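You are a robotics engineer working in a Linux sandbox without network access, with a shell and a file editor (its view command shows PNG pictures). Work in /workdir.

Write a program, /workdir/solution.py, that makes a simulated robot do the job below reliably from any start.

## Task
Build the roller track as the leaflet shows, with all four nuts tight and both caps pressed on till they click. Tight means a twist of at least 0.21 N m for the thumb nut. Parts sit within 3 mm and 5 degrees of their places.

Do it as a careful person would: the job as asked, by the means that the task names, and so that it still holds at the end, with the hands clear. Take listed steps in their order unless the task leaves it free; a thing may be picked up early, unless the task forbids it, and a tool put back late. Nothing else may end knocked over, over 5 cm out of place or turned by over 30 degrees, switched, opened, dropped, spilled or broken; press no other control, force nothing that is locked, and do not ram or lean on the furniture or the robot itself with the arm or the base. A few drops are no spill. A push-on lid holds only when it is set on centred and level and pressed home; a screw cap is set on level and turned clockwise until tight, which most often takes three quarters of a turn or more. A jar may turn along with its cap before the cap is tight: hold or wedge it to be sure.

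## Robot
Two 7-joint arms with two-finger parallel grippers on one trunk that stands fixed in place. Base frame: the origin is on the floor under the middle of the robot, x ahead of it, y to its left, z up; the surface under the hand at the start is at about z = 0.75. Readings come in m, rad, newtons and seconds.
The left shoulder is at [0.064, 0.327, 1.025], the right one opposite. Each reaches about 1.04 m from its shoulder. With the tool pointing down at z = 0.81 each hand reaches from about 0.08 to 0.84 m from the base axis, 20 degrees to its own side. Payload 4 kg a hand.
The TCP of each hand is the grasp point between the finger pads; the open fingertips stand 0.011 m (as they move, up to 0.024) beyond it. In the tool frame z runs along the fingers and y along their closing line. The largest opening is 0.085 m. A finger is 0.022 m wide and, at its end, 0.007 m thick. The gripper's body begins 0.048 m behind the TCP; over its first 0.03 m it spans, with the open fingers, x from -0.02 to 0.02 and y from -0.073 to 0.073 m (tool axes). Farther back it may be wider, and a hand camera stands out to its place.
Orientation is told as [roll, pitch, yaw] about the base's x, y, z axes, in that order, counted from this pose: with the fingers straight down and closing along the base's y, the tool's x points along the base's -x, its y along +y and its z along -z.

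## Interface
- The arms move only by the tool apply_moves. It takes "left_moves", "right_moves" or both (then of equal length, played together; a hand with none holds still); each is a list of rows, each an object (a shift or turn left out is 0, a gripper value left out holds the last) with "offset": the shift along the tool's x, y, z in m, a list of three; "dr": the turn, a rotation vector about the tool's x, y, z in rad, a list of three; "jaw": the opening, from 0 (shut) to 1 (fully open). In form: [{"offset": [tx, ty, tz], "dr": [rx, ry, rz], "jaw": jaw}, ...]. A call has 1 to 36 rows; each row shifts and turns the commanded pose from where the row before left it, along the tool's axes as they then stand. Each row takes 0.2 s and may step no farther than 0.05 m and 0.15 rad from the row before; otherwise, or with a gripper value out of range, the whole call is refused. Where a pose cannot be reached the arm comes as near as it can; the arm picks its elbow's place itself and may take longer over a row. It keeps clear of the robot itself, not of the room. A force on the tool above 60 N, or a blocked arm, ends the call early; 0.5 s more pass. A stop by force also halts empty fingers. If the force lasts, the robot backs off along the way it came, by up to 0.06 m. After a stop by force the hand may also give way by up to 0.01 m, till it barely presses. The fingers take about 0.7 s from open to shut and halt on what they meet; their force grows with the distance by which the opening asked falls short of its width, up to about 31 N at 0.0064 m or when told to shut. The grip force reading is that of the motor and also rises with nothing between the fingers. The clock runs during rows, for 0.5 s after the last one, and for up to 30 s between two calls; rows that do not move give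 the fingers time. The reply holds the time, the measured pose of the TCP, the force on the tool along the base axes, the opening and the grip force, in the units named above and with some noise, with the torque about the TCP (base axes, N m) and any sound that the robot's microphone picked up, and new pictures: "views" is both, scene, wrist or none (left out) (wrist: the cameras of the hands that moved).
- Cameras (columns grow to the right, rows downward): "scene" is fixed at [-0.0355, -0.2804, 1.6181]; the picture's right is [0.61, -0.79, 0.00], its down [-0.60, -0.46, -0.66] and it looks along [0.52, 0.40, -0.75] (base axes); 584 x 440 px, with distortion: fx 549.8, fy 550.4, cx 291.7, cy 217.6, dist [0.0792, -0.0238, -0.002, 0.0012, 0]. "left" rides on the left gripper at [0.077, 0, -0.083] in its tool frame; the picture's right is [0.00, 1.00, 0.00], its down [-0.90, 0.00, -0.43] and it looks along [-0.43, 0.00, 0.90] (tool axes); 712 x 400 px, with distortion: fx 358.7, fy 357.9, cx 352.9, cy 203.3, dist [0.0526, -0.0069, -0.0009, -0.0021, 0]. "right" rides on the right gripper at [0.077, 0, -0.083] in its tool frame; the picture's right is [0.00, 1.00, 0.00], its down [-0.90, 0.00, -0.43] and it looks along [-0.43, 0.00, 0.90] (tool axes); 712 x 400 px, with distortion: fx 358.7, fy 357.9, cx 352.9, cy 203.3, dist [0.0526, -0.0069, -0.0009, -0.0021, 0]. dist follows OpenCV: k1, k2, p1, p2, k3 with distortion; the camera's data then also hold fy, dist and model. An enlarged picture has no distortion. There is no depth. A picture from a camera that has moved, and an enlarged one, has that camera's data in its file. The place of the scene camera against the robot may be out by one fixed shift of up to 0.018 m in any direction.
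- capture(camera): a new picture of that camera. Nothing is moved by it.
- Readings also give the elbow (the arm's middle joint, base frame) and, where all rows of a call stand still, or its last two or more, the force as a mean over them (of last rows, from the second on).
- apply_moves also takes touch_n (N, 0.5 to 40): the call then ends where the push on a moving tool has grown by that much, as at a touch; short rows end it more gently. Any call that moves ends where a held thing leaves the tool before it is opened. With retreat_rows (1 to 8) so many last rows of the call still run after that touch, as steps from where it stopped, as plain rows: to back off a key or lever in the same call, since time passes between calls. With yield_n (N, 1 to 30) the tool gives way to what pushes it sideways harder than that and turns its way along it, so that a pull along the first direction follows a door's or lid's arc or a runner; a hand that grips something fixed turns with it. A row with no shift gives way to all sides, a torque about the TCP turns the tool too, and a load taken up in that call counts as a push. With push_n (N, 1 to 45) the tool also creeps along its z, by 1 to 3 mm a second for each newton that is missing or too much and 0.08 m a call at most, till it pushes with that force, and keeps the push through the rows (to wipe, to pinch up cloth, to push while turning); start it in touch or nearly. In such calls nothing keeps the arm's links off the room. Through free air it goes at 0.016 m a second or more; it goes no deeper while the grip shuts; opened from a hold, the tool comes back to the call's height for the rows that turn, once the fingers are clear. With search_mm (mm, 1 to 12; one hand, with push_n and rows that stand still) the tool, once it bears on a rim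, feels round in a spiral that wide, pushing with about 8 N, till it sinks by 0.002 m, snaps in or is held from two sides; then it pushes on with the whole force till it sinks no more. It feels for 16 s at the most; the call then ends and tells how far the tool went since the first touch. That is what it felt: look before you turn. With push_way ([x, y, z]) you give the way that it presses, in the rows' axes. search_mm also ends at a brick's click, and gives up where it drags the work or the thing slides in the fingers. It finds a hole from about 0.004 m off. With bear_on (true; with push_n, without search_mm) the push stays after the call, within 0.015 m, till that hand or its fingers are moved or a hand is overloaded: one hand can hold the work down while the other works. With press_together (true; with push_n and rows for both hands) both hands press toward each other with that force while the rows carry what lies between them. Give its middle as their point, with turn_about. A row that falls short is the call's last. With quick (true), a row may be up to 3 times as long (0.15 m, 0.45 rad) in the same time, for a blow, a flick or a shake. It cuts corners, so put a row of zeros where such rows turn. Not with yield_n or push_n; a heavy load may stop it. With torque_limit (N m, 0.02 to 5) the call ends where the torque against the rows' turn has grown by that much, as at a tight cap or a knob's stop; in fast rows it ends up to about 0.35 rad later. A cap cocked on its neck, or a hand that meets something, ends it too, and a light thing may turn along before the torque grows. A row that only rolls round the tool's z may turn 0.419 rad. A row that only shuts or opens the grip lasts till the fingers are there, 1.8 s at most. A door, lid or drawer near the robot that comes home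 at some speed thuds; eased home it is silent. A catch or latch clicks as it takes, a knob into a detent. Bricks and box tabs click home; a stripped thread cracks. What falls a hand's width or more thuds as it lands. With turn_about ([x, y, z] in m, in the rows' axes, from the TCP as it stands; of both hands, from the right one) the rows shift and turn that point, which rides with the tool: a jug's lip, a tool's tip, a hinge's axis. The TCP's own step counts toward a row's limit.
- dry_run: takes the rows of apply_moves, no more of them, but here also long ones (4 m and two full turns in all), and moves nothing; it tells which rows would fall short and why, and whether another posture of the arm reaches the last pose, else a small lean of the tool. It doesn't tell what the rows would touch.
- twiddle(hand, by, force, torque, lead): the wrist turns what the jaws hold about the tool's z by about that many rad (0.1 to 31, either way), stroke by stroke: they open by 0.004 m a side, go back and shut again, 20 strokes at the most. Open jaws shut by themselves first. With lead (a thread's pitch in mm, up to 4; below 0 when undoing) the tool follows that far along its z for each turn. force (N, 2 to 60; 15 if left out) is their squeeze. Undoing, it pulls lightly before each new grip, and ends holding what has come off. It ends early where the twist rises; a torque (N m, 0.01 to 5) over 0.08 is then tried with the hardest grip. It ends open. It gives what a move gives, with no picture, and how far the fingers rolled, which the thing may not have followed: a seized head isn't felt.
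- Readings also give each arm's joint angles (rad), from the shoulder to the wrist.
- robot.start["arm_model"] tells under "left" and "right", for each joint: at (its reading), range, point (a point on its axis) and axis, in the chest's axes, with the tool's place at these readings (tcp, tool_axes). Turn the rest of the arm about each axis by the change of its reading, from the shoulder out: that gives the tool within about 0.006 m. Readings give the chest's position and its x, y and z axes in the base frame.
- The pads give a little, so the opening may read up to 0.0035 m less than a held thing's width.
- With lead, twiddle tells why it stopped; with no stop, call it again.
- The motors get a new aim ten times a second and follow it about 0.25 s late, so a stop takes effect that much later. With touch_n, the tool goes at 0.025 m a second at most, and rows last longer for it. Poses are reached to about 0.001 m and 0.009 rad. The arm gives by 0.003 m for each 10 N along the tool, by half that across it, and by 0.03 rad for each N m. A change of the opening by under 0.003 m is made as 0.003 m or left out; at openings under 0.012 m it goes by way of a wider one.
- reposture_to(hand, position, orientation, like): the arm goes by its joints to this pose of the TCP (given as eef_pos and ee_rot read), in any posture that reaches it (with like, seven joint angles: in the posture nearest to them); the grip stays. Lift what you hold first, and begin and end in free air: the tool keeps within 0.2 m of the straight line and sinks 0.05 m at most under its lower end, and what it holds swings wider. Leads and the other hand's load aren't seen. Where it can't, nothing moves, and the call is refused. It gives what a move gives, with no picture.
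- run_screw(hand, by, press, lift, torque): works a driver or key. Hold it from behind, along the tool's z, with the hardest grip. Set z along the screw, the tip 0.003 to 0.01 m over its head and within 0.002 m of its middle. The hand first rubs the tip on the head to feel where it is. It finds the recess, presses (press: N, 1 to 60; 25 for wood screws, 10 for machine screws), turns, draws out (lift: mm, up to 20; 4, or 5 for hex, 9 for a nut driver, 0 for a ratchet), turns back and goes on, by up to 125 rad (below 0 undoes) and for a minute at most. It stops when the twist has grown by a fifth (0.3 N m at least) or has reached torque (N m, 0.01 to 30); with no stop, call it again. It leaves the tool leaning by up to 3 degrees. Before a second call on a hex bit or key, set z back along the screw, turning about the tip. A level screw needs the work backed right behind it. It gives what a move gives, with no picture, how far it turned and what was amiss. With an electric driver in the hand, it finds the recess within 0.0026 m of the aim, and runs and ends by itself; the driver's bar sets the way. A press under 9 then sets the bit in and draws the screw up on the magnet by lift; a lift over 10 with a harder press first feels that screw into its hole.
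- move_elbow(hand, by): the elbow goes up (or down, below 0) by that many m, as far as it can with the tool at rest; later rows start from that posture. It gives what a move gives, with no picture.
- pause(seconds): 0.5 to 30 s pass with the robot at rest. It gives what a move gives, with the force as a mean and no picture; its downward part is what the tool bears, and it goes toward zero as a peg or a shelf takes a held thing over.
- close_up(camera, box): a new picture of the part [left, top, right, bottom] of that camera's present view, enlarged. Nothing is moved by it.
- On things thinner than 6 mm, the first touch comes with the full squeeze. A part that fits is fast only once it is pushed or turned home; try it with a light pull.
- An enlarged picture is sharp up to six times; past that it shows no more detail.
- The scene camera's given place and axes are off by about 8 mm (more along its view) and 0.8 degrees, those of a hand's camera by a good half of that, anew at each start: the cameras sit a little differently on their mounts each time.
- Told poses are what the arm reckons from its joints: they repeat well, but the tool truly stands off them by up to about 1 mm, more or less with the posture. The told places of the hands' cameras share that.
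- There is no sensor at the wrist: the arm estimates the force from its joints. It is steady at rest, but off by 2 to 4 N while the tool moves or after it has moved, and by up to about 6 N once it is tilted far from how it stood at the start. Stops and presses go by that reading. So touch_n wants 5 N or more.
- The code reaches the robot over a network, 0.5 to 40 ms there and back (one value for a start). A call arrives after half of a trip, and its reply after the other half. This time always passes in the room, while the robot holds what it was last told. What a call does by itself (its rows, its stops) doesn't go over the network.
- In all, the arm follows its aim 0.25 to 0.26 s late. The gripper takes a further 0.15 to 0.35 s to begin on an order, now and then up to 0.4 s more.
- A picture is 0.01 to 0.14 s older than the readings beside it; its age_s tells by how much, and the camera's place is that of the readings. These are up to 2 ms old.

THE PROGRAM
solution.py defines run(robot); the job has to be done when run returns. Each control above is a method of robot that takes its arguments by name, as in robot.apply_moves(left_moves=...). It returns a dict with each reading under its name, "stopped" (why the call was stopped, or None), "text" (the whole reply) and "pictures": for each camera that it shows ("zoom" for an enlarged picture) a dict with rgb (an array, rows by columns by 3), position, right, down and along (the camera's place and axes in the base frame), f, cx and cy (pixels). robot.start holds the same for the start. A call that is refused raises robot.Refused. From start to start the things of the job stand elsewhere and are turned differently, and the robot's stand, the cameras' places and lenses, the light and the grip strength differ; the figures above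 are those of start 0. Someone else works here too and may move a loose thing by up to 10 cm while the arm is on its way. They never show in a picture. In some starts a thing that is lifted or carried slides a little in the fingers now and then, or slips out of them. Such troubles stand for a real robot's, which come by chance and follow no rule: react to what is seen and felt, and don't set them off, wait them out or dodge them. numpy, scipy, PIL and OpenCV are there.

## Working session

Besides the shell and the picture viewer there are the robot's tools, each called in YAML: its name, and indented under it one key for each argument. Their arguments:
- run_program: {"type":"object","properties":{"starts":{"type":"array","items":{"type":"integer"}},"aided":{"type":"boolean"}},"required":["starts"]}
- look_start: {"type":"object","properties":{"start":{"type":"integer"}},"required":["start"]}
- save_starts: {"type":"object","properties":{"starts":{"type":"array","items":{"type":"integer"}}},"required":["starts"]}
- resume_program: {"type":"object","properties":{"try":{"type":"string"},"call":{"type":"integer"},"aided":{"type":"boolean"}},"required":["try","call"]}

Start 0 reads:
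time: 0.0
left_eef_pos: [0.4754, 0.3502, 1.0151]
left_ee_rot: [0.002, -0.002, 0.0]
left_force: [0.0, 0.0, 0.0]
left_moment: [0.0, 0.0, 0.0]
left_width: 0.0852
left_grasp_force: 0.1
left_joint angles: [2.194, -0.686, 1.646, 1.649, 0.689, 1.463, 2.525]
left_elbow: [0.2219, 0.535, 1.355]
right_eef_pos: [0.4503, -0.0946, 1.0909]
right_ee_rot: [0.0, 0.0, -0.002]
right_force: [0.0, 0.0, 0.0]
right_moment: [0.0, 0.0, 0.0]
right_width: 0.0852
right_grasp_force: 0.0
right_joint angles: [0.274, 0.377, -0.414, 1.281, 0.148, 1.515, 2.471]
right_elbow: [0.2078, -0.2949, 1.417]
chest position: [0.0001, 0.0001, 1.0249]
chest axes: [[1.0, -0.0002, 0.0], [0.0002, 1.0, 0.0], [0.0, 0.0, 1.0]]
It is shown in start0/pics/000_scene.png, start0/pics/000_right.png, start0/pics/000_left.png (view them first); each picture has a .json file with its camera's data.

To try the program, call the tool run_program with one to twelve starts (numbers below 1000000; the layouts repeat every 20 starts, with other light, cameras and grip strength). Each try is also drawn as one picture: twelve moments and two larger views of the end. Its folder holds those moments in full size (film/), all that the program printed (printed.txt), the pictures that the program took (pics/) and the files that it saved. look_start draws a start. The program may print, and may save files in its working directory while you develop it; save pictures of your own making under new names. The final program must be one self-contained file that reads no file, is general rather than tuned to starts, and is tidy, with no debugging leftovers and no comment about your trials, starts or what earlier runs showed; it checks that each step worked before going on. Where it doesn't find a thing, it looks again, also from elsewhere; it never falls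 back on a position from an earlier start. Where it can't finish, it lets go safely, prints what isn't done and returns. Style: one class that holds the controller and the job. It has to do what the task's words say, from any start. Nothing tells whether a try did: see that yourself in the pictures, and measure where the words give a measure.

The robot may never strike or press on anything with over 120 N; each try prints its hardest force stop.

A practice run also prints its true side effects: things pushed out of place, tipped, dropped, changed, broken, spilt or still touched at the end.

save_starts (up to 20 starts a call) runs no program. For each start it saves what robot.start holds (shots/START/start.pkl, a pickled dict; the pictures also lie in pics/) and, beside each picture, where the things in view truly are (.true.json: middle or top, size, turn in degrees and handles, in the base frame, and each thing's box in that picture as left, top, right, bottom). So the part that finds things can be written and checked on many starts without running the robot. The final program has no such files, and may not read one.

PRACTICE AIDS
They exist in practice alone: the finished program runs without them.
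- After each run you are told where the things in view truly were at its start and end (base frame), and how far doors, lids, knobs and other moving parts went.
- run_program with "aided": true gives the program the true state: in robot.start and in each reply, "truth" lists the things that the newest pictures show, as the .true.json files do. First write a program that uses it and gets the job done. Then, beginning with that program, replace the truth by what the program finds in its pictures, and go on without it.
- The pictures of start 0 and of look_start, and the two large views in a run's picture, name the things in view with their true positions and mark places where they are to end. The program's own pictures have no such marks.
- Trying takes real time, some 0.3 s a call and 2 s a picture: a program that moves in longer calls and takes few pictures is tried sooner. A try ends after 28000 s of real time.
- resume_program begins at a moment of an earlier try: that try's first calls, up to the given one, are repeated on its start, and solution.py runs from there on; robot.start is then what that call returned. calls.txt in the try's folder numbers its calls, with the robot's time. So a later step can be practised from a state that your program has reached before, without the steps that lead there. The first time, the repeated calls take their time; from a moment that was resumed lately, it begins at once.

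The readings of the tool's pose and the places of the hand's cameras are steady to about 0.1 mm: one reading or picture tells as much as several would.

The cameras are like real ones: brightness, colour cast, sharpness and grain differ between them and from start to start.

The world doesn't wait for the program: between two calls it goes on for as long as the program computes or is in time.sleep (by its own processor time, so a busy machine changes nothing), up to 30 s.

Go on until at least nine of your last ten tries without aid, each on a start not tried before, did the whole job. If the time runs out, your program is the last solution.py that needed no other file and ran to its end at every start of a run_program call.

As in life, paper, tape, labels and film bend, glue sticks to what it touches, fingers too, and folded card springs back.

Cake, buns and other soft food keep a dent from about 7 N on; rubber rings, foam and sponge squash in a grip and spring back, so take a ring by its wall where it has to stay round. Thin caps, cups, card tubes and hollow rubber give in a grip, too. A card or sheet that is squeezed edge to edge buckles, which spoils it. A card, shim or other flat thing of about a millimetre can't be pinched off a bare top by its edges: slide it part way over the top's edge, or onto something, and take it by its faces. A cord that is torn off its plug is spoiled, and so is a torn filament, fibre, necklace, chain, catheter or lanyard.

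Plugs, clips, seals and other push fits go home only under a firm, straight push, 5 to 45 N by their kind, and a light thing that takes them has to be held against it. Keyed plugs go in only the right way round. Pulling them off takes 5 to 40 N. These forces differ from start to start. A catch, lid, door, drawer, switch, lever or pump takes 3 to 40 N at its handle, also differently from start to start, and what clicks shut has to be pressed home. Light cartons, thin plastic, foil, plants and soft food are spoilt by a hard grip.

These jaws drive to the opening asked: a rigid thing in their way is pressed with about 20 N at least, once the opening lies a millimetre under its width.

```bash
cd /workdir; ls -laR . | head -50; cat start0/pics/*.json | head -150; nproc; free -g; python3 --version
```

```text
.:
total 16
drwxr-xr-x  4 agent agent 4096 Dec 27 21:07 .
drwxr-xr-x 22 root  root  4096 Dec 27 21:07 ..
drwxr-xr-x  2 agent agent 4096 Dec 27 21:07 pics
drwxr-xr-x  3 agent agent 4096 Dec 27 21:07 start0

./pics:
total 8
drwxr-xr-x 2 agent agent 4096 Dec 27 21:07 .
drwxr-xr-x 4 agent agent 4096 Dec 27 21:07 ..

./start0:
total 12
drwxr-xr-x 3 agent agent 4096 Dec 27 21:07 .
drwxr-xr-x 4 agent agent 4096 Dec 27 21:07 ..
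drwxr-xr-x 2 agent agent 4096 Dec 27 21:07 pics

./start0/pics:
total 1052
drwxr-xr-x 2 agent agent   4096 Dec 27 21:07 .
drwxr-xr-x 3 agent agent   4096 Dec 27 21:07 ..
-rw-r--r-- 1 agent agent    273 Jan  1  1970 000_left.json
-rw-r--r-- 1 agent agent 317186 Jan  1  1970 000_left.png
-rw-r--r-- 1 agent agent    276 Jan  1  1970 000_right.json
-rw-r--r-- 1 agent agent 353531 Jan  1  1970 000_right.png
-rw-r--r-- 1 agent agent    278 Jan  1  1970 000_scene.json
-rw-r--r-- 1 agent agent 378849 Jan  1  1970 000_scene.png
{"position": [0.3982, 0.3497, 1.098], "right": [-0.0015, 1.0, 0.0015], "down": [0.9023, 0.0007, 0.4312], "along": [0.4312, 0.0021, -0.9023], "f": 358.7, "cx": 352.9, "cy": 203.3, "fy": 357.9, "dist": [0.0526, -0.0069, -0.0009, -0.0021, 0], "model": "radial", "age_s": 0.02}{"position": [0.3734, -0.0953, 1.1734], "right": [-0.0007, 1.0, 0.0004], "down": [0.9031, 0.0006, 0.4294], "along": [0.4294, 0.0007, -0.9031], "f": 358.7, "cx": 352.9, "cy": 203.3, "fy": 357.9, "dist": [0.0526, -0.0069, -0.0009, -0.0021, 0], "model": "radial", "age_s": 0.044}{"position": [-0.0355, -0.2804, 1.6181], "right": [0.6074, -0.7944, 0.0], "down": [-0.5992, -0.4581, -0.6566], "along": [0.5216, 0.3988, -0.7543], "f": 549.8, "cx": 291.7, "cy": 217.6, "fy": 550.4, "dist": [0.0792, -0.0238, -0.002, 0.0012, 0], "model": "radial", "age_s": 0.096}2
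               total        used        free      shared  buff/cache   available
Mem:               3           0           3           0           0           3
Swap:              0           0           0
Python 3.13.15
```

View /workdir/start0/pics/000_scene.png

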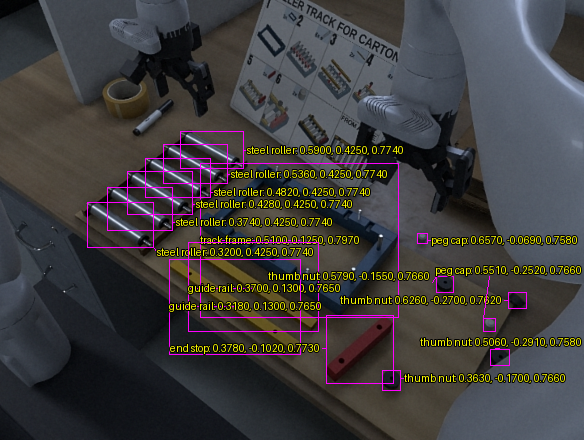

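View /workdir/start0/pics/000_right.png

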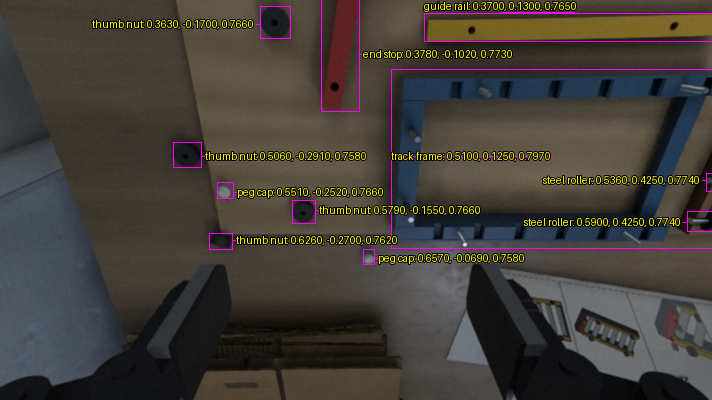

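View /workdir/start0/pics/000_left.png

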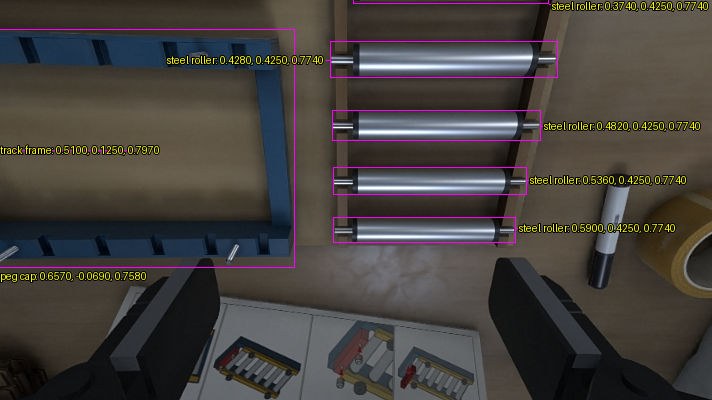

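save_starts:
  starts: [0,1,2,3,4,5,6,7,8,9,10,11,12,13,14,15,16,17,18,19]

```text
shots/0: start.pkl, pics/000_scene.true.json, pics/000_right.true.json, pics/000_left.true.json
shots/1: start.pkl, pics/000_scene.true.json, pics/000_right.true.json, pics/000_left.true.json
shots/2: start.pkl, pics/000_scene.true.json, pics/000_right.true.json, pics/000_left.true.json
shots/3: start.pkl, pics/000_scene.true.json, pics/000_right.true.json, pics/000_left.true.json
shots/4: start.pkl, pics/000_scene.true.json, pics/000_right.true.json, pics/000_left.true.json
shots/5: start.pkl, pics/000_scene.true.json, pics/000_right.true.json, pics/000_left.true.json
shots/6: start.pkl, pics/000_scene.true.json, pics/000_right.true.json, pics/000_left.true.json
shots/7: start.pkl, pics/000_scene.true.json, pics/000_right.true.json, pics/000_left.true.json
shots/8: start.pkl, pics/000_scene.true.json, pics/000_right.true.json, pics/000_left.true.json
shots/9: start.pkl, pics/000_scene.true.json, pics/000_right.true.json, pics/000_left.true.json
shots/10: start.pkl, pics/000_scene.true.json, pics/000_right.true.json, pics/000_left.true.json
shots/11: start.pkl, pics/000_scene.true.json, pics/000_right.true.json, pics/000_left.true.json
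shots/12: start.pkl, pics/000_scene.true.json, pics/000_right.true.json, pics/000_left.true.json
shots/13: start.pkl, pics/000_scene.true.json, pics/000_right.true.json, pics/000_left.true.json
shots/14: start.pkl, pics/000_scene.true.json, pics/000_right.true.json, pics/000_left.true.json
shots/15: start.pkl, pics/000_scene.true.json, pics/000_right.true.json, pics/000_left.true.json
shots/16: start.pkl, pics/000_scene.true.json, pics/000_right.true.json, pics/000_left.true.json
shots/17: start.pkl, pics/000_scene.true.json, pics/000_right.true.json, pics/000_left.true.json
shots/18: start.pkl, pics/000_scene.true.json, pics/000_right.true.json, pics/000_left.true.json
shots/19: start.pkl, pics/000_scene.true.json, pics/000_right.true.json, pics/000_left.true.json
```

```bash
cd /workdir; ls -R shots | head -30; cat shots/0/pics/*scene*.true.json; python3 -c "
import pickle
s=pickle.load(open('shots/0/start.pkl','rb'))
for k,v in s.items():
    if k!='pictures': print(k, repr(v)[:3000])
for k,v in s['pictures'].items():
    print(k,{a:(b if a!='rgb' else b.shape) for a,b in v.items()})
"; pip list 2>/dev/null
```

```text
shots:
0
1
10
11
12
13
14
15
16
17
18
19
2
3
4
5
6
7
8
9

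shots/0:
pics
start.pkl

shots/0/pics:
000_left.json
000_left.png
000_left.true.json
{"time_s": 0.0, "things": [{"name": "track frame", "centre": [0.51, 0.125, 0.797], "size": [0.33, 0.194, 0.079], "yaw": -90.0, "tilt": 0, "foot_top_z": [0.758, 0.837], "box": [200, 163, 398, 317]}, {"name": "steel roller", "centre": [0.32, 0.425, 0.774], "size": [0.025, 0.025, 0.184], "yaw": 0.0, "tilt": 90, "foot_top_z": [0.762, 0.786], "box": [87, 202, 153, 247]}, {"name": "steel roller", "centre": [0.374, 0.425, 0.774], "size": [0.025, 0.025, 0.184], "yaw": 0.0, "tilt": 90, "foot_top_z": [0.762, 0.786], "box": [107, 187, 172, 230]}, {"name": "steel roller", "centre": [0.428, 0.425, 0.774], "size": [0.025, 0.025, 0.184], "yaw": 0.0, "tilt": 90, "foot_top_z": [0.762, 0.786], "box": [127, 171, 192, 214]}, {"name": "steel roller", "centre": [0.482, 0.425, 0.774], "size": [0.025, 0.025, 0.184], "yaw": 0.0, "tilt": 90, "foot_top_z": [0.762, 0.786], "box": [145, 158, 210, 197]}, {"name": "steel roller", "centre": [0.536, 0.425, 0.774], "size": [0.025, 0.025, 0.184], "yaw": 0.0, "tilt": 90, "foot_top_z": [0.762, 0.786], "box": [163, 144, 227, 183]}, {"name": "steel roller", "centre": [0.59, 0.425, 0.774], "size": [0.025, 0.025, 0.184], "yaw": 0.0, "tilt": 90, "foot_top_z": [0.762, 0.786], "box": [180, 131, 243, 168]}, {"name": "guide rail", "centre": [0.37, 0.13, 0.765], "size": [0.29, 0.019, 0.014], "yaw": -90.0, "tilt": 0, "foot_top_z": [0.758, 0.772], "box": [188, 242, 318, 331]}, {"name": "guide rail", "centre": [0.318, 0.13, 0.765], "size": [0.29, 0.019, 0.014], "yaw": -90.0, "tilt": 0, "foot_top_z": [0.758, 0.772], "box": [169, 259, 300, 354]}, {"name": "end stop", "centre": [0.378, -0.102, 0.773], "size": [0.02, 0.136, 0.03], "yaw": -101.0, "tilt": 0, "foot_top_z": [0.758, 0.788], "box":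 [326, 315, 393, 383]}, {"name": "thumb nut", "centre": [0.363, -0.17, 0.766], "size": [0.028, 0.027, 0.016], "yaw": 109.0, "tilt": 0, "foot_top_z": [0.758, 0.774], "box": [382, 370, 400, 390]}, {"name": "thumb nut", "centre": [0.626, -0.27, 0.762], "size": [0.028, 0.027, 0.016], "yaw": -45.0, "tilt": 48, "foot_top_z": [0.744, 0.78], "box": [508, 292, 526, 308]}, {"name": "peg cap", "centre": [0.657, -0.069, 0.758], "size": [0.016, 0.016, 0.016], "yaw": 140.0, "tilt": 0, "foot_top_z": [0.75, 0.766], "box": [417, 233, 427, 243]}, {"name": "thumb nut", "centre": [0.579, -0.155, 0.766], "size": [0.028, 0.027, 0.016], "yaw": 29.0, "tilt": 0, "foot_top_z": [0.758, 0.774], "box": [436, 276, 453, 292]}, {"name": "thumb nut", "centre": [0.506, -0.291, 0.758], "size": [0.028, 0.027, 0.016], "yaw": 33.0, "tilt": 0, "foot_top_z": [0.75, 0.766], "box": [490, 349, 509, 365]}, {"name": "peg cap", "centre": [0.551, -0.252, 0.766], "size": [0.016, 0.016, 0.016], "yaw": 159.0, "tilt": 0, "foot_top_z": [0.758, 0.774], "box": [483, 318, 495, 331]}]}stopped None
text 'time: 0.0\nleft_eef_pos: [0.4754, 0.3502, 1.0151]\nleft_ee_rot: [0.002, -0.002, 0.0]\nleft_force: [0.0, 0.0, 0.0]\nleft_moment: [0.0, 0.0, 0.0]\nleft_width: 0.0852\nleft_grasp_force: 0.1\nleft_joint angles: [2.194, -0.686, 1.646, 1.649, 0.689, 1.463, 2.525]\nleft_elbow: [0.2219, 0.535, 1.355]\nright_eef_pos: [0.4503, -0.0946, 1.0909]\nright_ee_rot: [0.0, 0.0, -0.002]\nright_force: [0.0, 0.0, 0.0]\nright_moment: [0.0, 0.0, 0.0]\nright_width: 0.0852\nright_grasp_force: 0.0\nright_joint angles: [0.274, 0.377, -0.414, 1.281, 0.148, 1.515, 2.471]\nright_elbow: [0.2078, -0.2949, 1.417]\nchest position: [0.0001, 0.0001, 1.0249]\nchest axes: [[1.0, -0.0002, 0.0], [0.0002, 1.0, 0.0], [0.0, 0.0, 1.0]]'
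time 0.0
left_eef_pos [0.4754, 0.3502, 1.0151]
left_ee_rot [0.002, -0.002, 0.0]
left_force [0.0, 0.0, 0.0]
left_moment [0.0, 0.0, 0.0]
left_width 0.0852
left_grasp_force 0.1
left_joint angles [2.194, -0.686, 1.646, 1.649, 0.689, 1.463, 2.525]
left_elbow [0.2219, 0.535, 1.355]
right_eef_pos [0.4503, -0.0946, 1.0909]
right_ee_rot [0.0, 0.0, -0.002]
right_force [0.0, 0.0, 0.0]
right_moment [0.0, 0.0, 0.0]
right_width 0.0852
right_grasp_force 0.0
right_joint angles [0.274, 0.377, -0.414, 1.281, 0.148, 1.515, 2.471]
right_elbow [0.2078, -0.2949, 1.417]
chest position [0.0001, 0.0001, 1.0249]
chest axes [[1.0, -0.0002, 0.0], [0.0002, 1.0, 0.0], [0.0, 0.0, 1.0]]
arm_model {'left': {'at': [2.1937, -0.68522, 1.64515, 1.64986, 0.68958, 1.46171, 2.52549], 'range': [[-3.05433, 3.05433], [-2.19911, 2.19911], [-3.05433, 3.05433], [0.03491, 2.53073], [-3.05433, 3.05433], [-2.04204, 2.04204], [-3.05433, 3.05433]], 'point': [[0.06, 0.33, -0.1284], [0.0644, 0.3269, 0.0], [0.1472, 0.4313, 0.1629], [0.2224, 0.5351, 0.3298], [0.3891, 0.4112, 0.3113], [0.475, 0.3503, 0.2999], [0.4751, 0.3503, 0.1324]], 'axis': [[0.0, 0.0, -1.0], [0.8122, -0.5834, 0.0], [0.3692, 0.514, 0.7743], [0.3902, 0.6704, -0.6311], [0.8117, -0.574, -0.108], [0.5775, 0.8164, 0.0017], [0.0017, 0.0009, -1.0]], 'slides': [False, False, False, False, False, False, False], 'tcp': [0.4754, 0.3504, -0.0096], 'tool_axes': [[-1.0, -0.0003, -0.0017], [-0.0003, 1.0, 0.0009], [0.0017, 0.0009, -1.0]]}, 'right': {'at': [0.27367, 0.37612, -0.41312, 1.28072, 0.14853, 1.51442, 2.47156], 'range': [[-3.05433, 3.05433], [-2.19911, 2.19911], [-3.05433, 3.05433], [0.03491, 2.53073], [-3.05433, 3.05433], [-2.04204, 2.04204], [-3.05433, 3.05433]], 'point': [[0.06, -0.33, -0.1284], [0.0615, -0.3352, 0.0], [0.1376, -0.3204, 0.1957], [0.2081, -0.2946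, 0.3923], [0.3675, -0.1605, 0.3815], [0.4503, -0.0947, 0.3755], [0.4502, -0.0946, 0.2081]], 'axis': [[0.0, 0.0, 1.0], [-0.2702, 0.9628, 0.0], [-0.3537, -0.0993, -0.9301], [-0.607, 0.7809, 0.1475], [-0.7831, -0.6194, 0.0563], [-0.6204, 0.7843, -0.0002], [-0.0002, 0.0001, 1.0]], 'slides': [False, False, False, False, False, False, False], 'tcp': [0.4503, -0.0946, 0.066], 'tool_axes': [[-1.0, 0.0008, -0.0002], [0.0008, 1.0, -0.0001], [0.0002, -0.0001, -1.0]]}}
scene {'position': array([-0.0355, -0.2804,  1.6181]), 'right': array([ 0.6074, -0.7944,  0.    ]), 'down': array([-0.5992, -0.4581, -0.6566]), 'along': array([ 0.5216,  0.3988, -0.7543]), 'f': 549.8, 'cx': 291.7, 'cy': 217.6, 'fy': 550.4, 'dist': array([ 0.0792, -0.0238, -0.002 ,  0.0012,  0.    ]), 'model': 'radial', 'age_s': 0.096, 'rgb': (440, 584, 3)}
right {'position': array([ 0.3734, -0.0953,  1.1734]), 'right': array([-7.e-04,  1.e+00,  4.e-04]), 'down': array([9.031e-01, 6.000e-04, 4.294e-01]), 'along': array([ 4.294e-01,  7.000e-04, -9.031e-01]), 'f': 358.7, 'cx': 352.9, 'cy': 203.3, 'fy': 357.9, 'dist': array([ 0.0526, -0.0069, -0.0009, -0.0021,  0.    ]), 'model': 'radial', 'age_s': 0.044, 'rgb': (400, 712, 3)}
left {'position': array([0.3982, 0.3497, 1.098 ]), 'right': array([-0.0015,  1.    ,  0.0015]), 'down': array([9.023e-01, 7.000e-04, 4.312e-01]), 'along': array([ 0.4312,  0.0021, -0.9023]), 'f': 358.7, 'cx': 352.9, 'cy': 203.3, 'fy': 357.9, 'dist': array([ 0.0526, -0.0069, -0.0009, -0.0021,  0.    ]), 'model': 'radial', 'age_s': 0.02, 'rgb': (400, 712, 3)}
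```

View /tmp/sc_a.png

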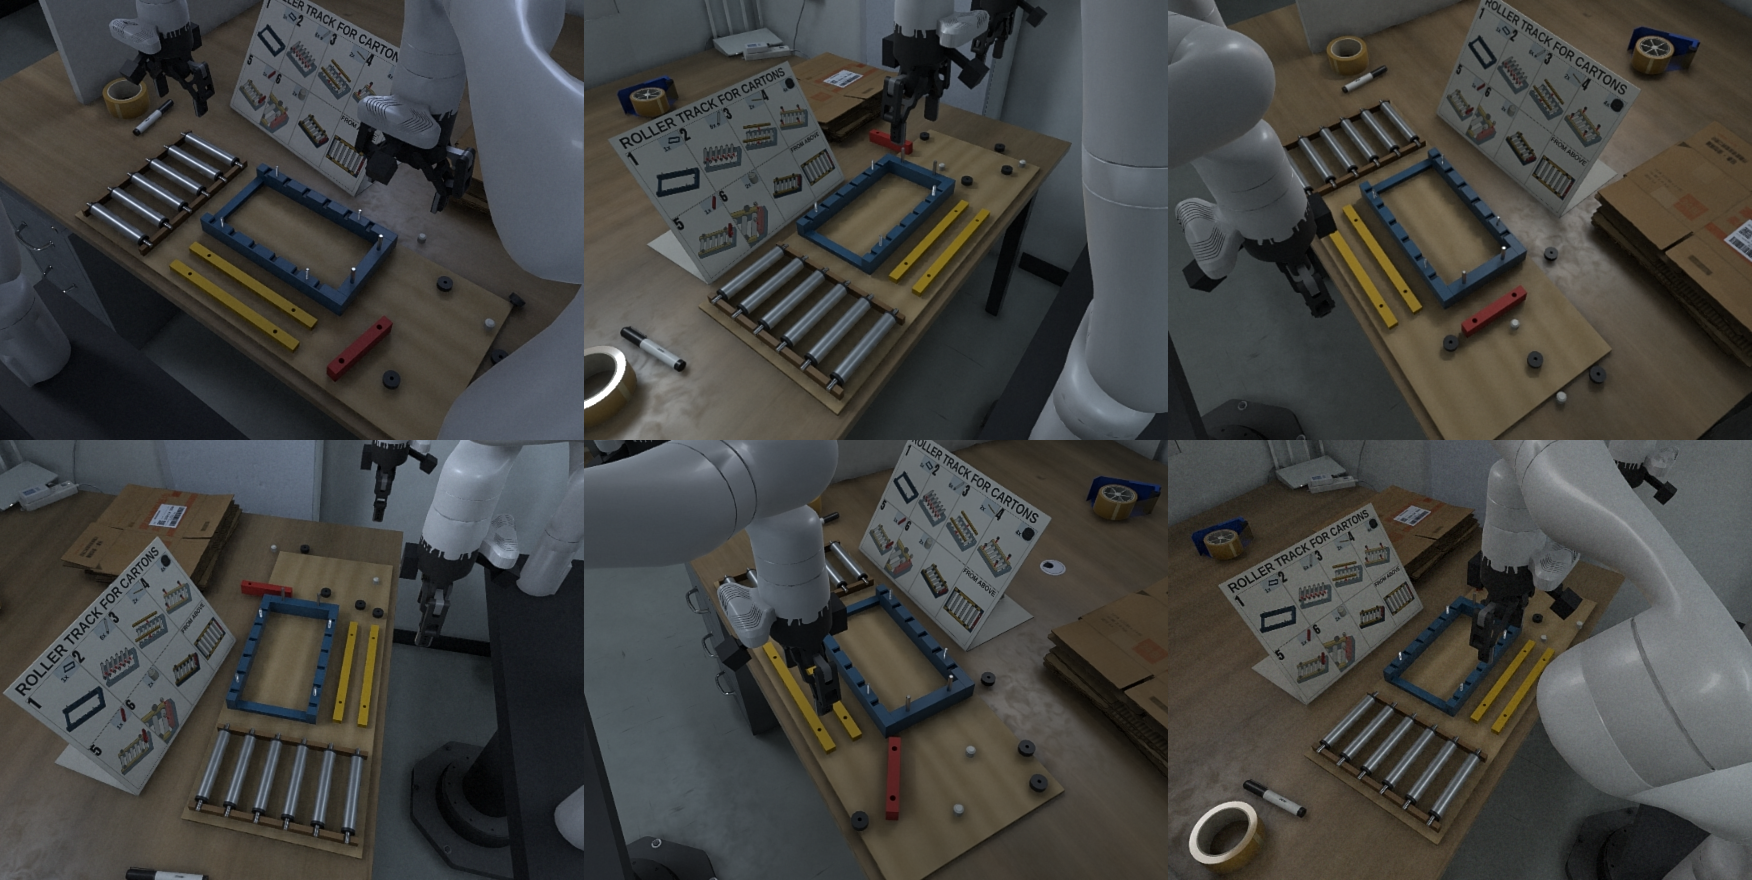

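View /tmp/sc_b.png

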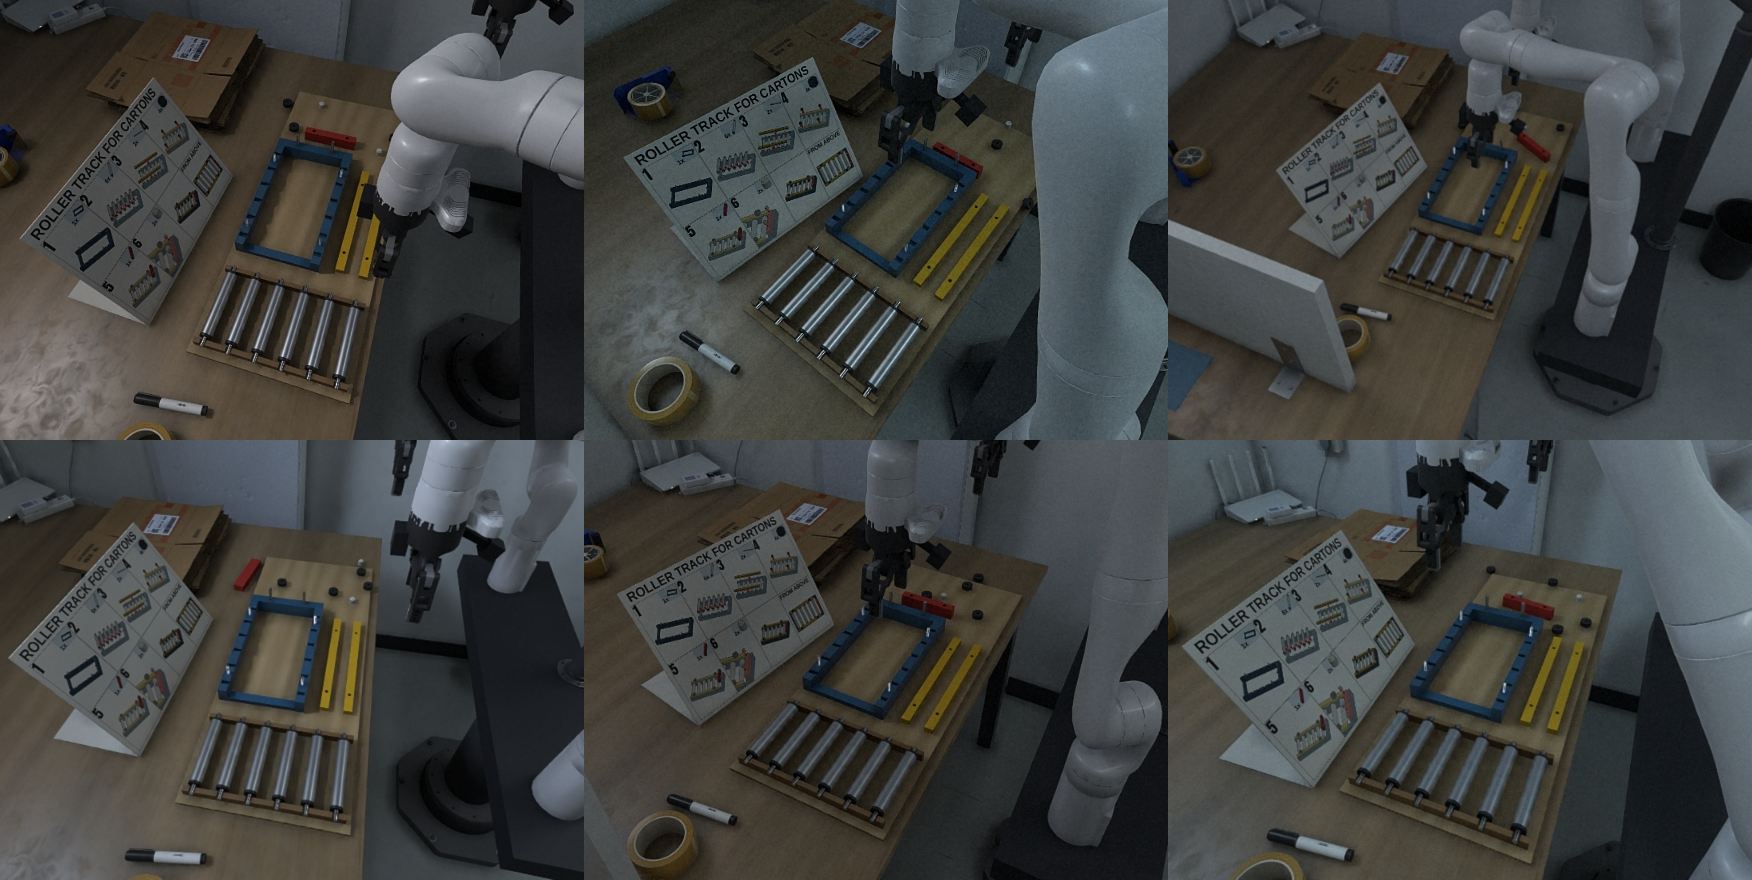

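```bash
cd /workdir; cat > solution.py <<'E'
import numpy as np, cv2, json
def run(robot):
    print(json.dumps(robot.start.get('truth'), indent=0)[:200])
    print([m for m in dir(robot) if not m.startswith('_')])
    print(robot.start.keys())
    for t in robot.start['truth'] if isinstance(robot.start['truth'],list) else []: print(t)
    r=robot.close_up(camera='scene', box=[260,0,480,220])
    print(r.keys(), r['text'])
    print({k:(v if k!='rgb' else v.shape) for k,v in r['pictures']['zoom'].items()})
    r=robot.close_up(camera='scene', box=[270,10,380,120])
    r=robot.close_up(camera='scene', box=[340,50,460,170])
    r=robot.close_up(camera='scene', box=[265,70,385,190])
    r=robot.close_up(camera='scene', box=[330,110,440,220])
    r=robot.close_up(camera='scene', box=[180,140,380,320])
E
```

```text
(no output)
```

run_program:
  starts: [2]
  aided: true

```text
start 2: the program ran to its end; ended at 0 s after 6 calls; force stops 0; side effects: none; picture: runs/002_start2/film.png
truly, at the start (base frame, m): track frame middle [0.71, -0.025, 0.797], turned -90.0 degrees; steel roller middle [0.52, 0.275, 0.774], turned 0.0 degrees; steel roller middle [0.574, 0.275, 0.774], turned 0.0 degrees; steel roller middle [0.628, 0.275, 0.774], turned 0.0 degrees; steel roller middle [0.682, 0.275, 0.774], turned 0.0 degrees; steel roller middle [0.736, 0.275, 0.774], turned 0.0 degrees; steel roller middle [0.79, 0.275, 0.774], turned 0.0 degrees; guide rail middle [0.57, -0.02, 0.765], turned -90.0 degrees; guide rail middle [0.518, -0.02, 0.765], turned -90.0 degrees; end stop middle [0.685, -0.248, 0.773], turned -90.0 degrees; thumb nut middle [0.585, -0.252, 0.766], turned 115.0 degrees; thumb nut middle [0.69, -0.36, 0.766], turned -49.0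 degrees; peg cap middle [0.702, -0.288, 0.766], turned -146.0 degrees; thumb nut middle [0.858, -0.209, 0.758], turned -102.0 degrees; thumb nut middle [0.765, -0.439, 0.758], turned -4.0 degrees; peg cap middle [0.688, -0.432, 0.758], turned 7.0 degrees
truly, at the end (base frame, m): track frame middle [0.71, -0.025, 0.797], turned -90.0 degrees; steel roller middle [0.52, 0.275, 0.774], turned 0.0 degrees; steel roller middle [0.574, 0.275, 0.774], turned 0.0 degrees; steel roller middle [0.628, 0.275, 0.774], turned 0.0 degrees; steel roller middle [0.682, 0.275, 0.774], turned 0.0 degrees; steel roller middle [0.736, 0.275, 0.774], turned 0.0 degrees; steel roller middle [0.79, 0.275, 0.774], turned 0.0 degrees; guide rail middle [0.57, -0.02, 0.765], turned -90.0 degrees; guide rail middle [0.518, -0.02, 0.765], turned -90.0 degrees; end stop middle [0.685, -0.248, 0.773], turned -90.0 degrees; thumb nut middle [0.585, -0.252, 0.766], turned 115.0 degrees; thumb nut middle [0.69, -0.36, 0.766], turned -49.0 degrees; peg cap middle [0.702, -0.288, 0.766], turned -146.0 degrees; thumb nut middle [0.858, -0.209, 0.758], turned -102.0 degrees; thumb nut middle [0.765, -0.439, 0.758], turned -4.0 degrees; peg cap middle [0.688, -0.432, 0.758], turned 7.0 degrees
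'centre': [0.52, 0.275, 0.774], 'size': [0.025, 0.025, 0.184], 'yaw': 0.0, 'tilt': 90, 'foot_top_z': [0.762, 0.786]}
{'name': 'steel roller', 'centre': [0.574, 0.275, 0.774], 'size': [0.025, 0.025, 0.184], 'yaw': 0.0, 'tilt': 90, 'foot_top_z': [0.762, 0.786]}
{'name': 'steel roller', 'centre': [0.628, 0.275, 0.774], 'size': [0.025, 0.025, 0.184], 'yaw': 0.0, 'tilt': 90, 'foot_top_z': [0.762, 0.786]}
{'name': 'steel roller', 'centre': [0.682, 0.275, 0.774], 'size': [0.025, 0.025, 0.184], 'yaw': 0.0, 'tilt': 90, 'foot_top_z': [0.762, 0.786]}
{'name': 'steel roller', 'centre': [0.736, 0.275, 0.774], 'size': [0.025, 0.025, 0.184], 'yaw': 0.0, 'tilt': 90, 'foot_top_z': [0.762, 0.786]}
{'name': 'steel roller', 'centre': [0.79, 0.275, 0.774], 'size': [0.025, 0.025, 0.184], 'yaw': 0.0, 'tilt': 90, 'foot_top_z': [0.762, 0.786]}
{'name': 'guide rail', 'centre': [0.57, -0.02, 0.765], 'size': [0.29, 0.019, 0.014], 'yaw': -90.0, 'tilt': 0, 'foot_top_z': [0.758, 0.772]}
{'name': 'guide rail', 'centre': [0.518, -0.02, 0.765], 'size': [0.29, 0.019, 0.014], 'yaw': -90.0, 'tilt': 0, 'foot_top_z': [0.758, 0.772]}
{'name': 'end stop', 'centre': [0.685, -0.248, 0.773], 'size': [0.02, 0.136, 0.03], 'yaw': -90.0, 'tilt': 0, 'foot_top_z': [0.758, 0.788]}
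{'name': 'thumb nut', 'centre': [0.585, -0.252, 0.766], 'size': [0.028, 0.027, 0.016], 'yaw': 115.0, 'tilt': 0, 'foot_top_z': [0.758, 0.774]}
{'name': 'thumb nut', 'centre': [0.69, -0.36, 0.766], 'size': [0.028, 0.027, 0.016], 'yaw': -49.0, 'tilt': 0, 'foot_top_z': [0.758, 0.774]}
{'name': 'peg cap', 'centre': [0.702, -0.288, 0.766], 'size': [0.016, 0.016, 0.016], 'yaw': -146.0, 'tilt': 0, 'foot_top_z': [0.758, 0.774]}
{'name': 'thumb nut', 'centre': [0.858, -0.209, 0.758], 'size': [0.028, 0.027, 0.016], 'yaw': -102.0, 'tilt': 0, 'foot_top_z': [0.75, 0.766]}
{'name': 'thumb nut', 'centre': [0.765, -0.439, 0.758], 'size': [0.028, 0.027, 0.016], 'yaw': -4.0, 'tilt': 0, 'foot_top_z': [0.75, 0.766]}
{'name': 'peg cap', 'centre': [0.688, -0.432, 0.758], 'size': [0.016, 0.016, 0.016], 'yaw': 7.0, 'tilt': 0, 'foot_top_z': [0.75, 0.766]}
dict_keys(['stopped', 'text', '2.05 times; it has an f, cx and cy of its own', 'truth', 'pictures']) 2.05 times; it has an f, cx and cy of its own
{'position': array([ 0.3932, -0.5284,  1.6396]), 'right': array([ 0.8253, -0.5647,  0.    ]), 'down': array([-0.4661, -0.6812, -0.5645]), 'along': array([ 0.3188,  0.4659, -0.8255]), 'f': 1026.3, 'cx': 133.9, 'cy': 437.6, 'age_s': 0.073, 'rgb': (443, 584, 3)}
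```

```bash
cd /workdir; ls -R runs/002_start2; head -c 1500 runs/002_start2/printed.txt; cat runs/002_start2/calls.txt; python3 - <<'E'
import cv2,glob,numpy as np
fs=sorted(glob.glob('runs/002_start2/pics/*zoom*.png'))
ims=[cv2.resize(cv2.imread(f),(584,560)) for f in fs]
g=np.vstack([np.hstack(ims[:3]),np.hstack(ims[3:6])])
cv2.imwrite('/tmp/a.png',np.clip(g*1.6,0,255).astype('uint8'))
print([cv2.imread(f).shape for f in fs])
E
```

```text
runs/002_start2:
calls.txt
film
film.png
pics
printed.txt
solution.py

runs/002_start2/film:
00_0s.png
01_0s.png
02_0s.png
03_0s.png
04_0s.png
05_0s.png
06_0s.png
07_0s.png
08_0s.png
09_0s.png
10_0s.png
11_0s.png

runs/002_start2/pics:
000_left.json
000_left.png
000_right.json
000_right.png
000_scene.json
000_scene.png
001_zoom.json
001_zoom.png
002_zoom.json
002_zoom.png
003_zoom.json
003_zoom.png
004_zoom.json
004_zoom.png
005_zoom.json
005_zoom.png
006_zoom.json
006_zoom.png
[
{
"name": "track frame",
"centre": [
0.71,
-0.025,
0.797
],
"size": [
0.33,
0.194,
0.079
],
"yaw": -90.0,
"tilt": 0,
"foot_top_z": [
0.758,
0.837
]
},
{
"name": "steel roller",
"centre": [
0.52,
0.2
['Refused', 'start']
dict_keys(['stopped', 'text', 'time', 'left_eef_pos', 'left_ee_rot', 'left_force', 'left_moment', 'left_width', 'left_grasp_force', 'left_joint angles', 'left_elbow', 'right_eef_pos', 'right_ee_rot', 'right_force', 'right_moment', 'right_width', 'right_grasp_force', 'right_joint angles', 'right_elbow', 'chest position', 'chest axes', 'truth', 'pictures', 'arm_model'])
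{'name': 'track frame', 'centre': [0.71, -0.025, 0.797], 'size': [0.33, 0.194, 0.079], 'yaw': -90.0, 'tilt': 0, 'foot_top_z': [0.758, 0.837]}
{'name': 'steel roller', 'centre': [0.52, 0.275, 0.774], 'size': [0.025, 0.025, 0.184], 'yaw': 0.0, 'tilt': 90, 'foot_top_z': [0.762, 0.786]}
{'name': 'steel roller', 'centre': [0.574, 0.275, 0.774], 'size': [0.025, 0.025, 0.184], 'yaw': 0.0, 'tilt': 90, 'foot_top_z': [0.762, 0.786]}
{'name': 'steel roller', 'centre': [0.628, 0.275, 0.774], 'size': [0.025, 0.025, 0.184], 'yaw': 0.0, 'tilt': 90, 'foot_top_z': [0.762, 0.786]}
{'name': 'steel roller', 'centre': [0.682, 0.275, 0.774], 'size': [0.025, 0.025, 0.184], 'yaw': 0.0, 'tilt': 90, 'foot_top_z': [0.762, 0.786]}
{'name': 'steel roller', 'centre': [0.736, 0.275, 0.774], 'size': [0.025, 0.025, 0.184], 'yaw': 0.0, 'tilt': 90, 'foot_top_z': [0.762, 0.786]}
{'name': 'steel roller', 'centre': [0.79, 0.275, 0.1 0.0 s close_up
2 0.1 s close_up
3 0.1 s close_up
4 0.2 s close_up
5 0.2 s close_up
6 0.2 s close_up
[(443, 584, 3), (443, 584, 3), (443, 584, 3), (443, 584, 3), (443, 584, 3), (443, 584, 3)]
```

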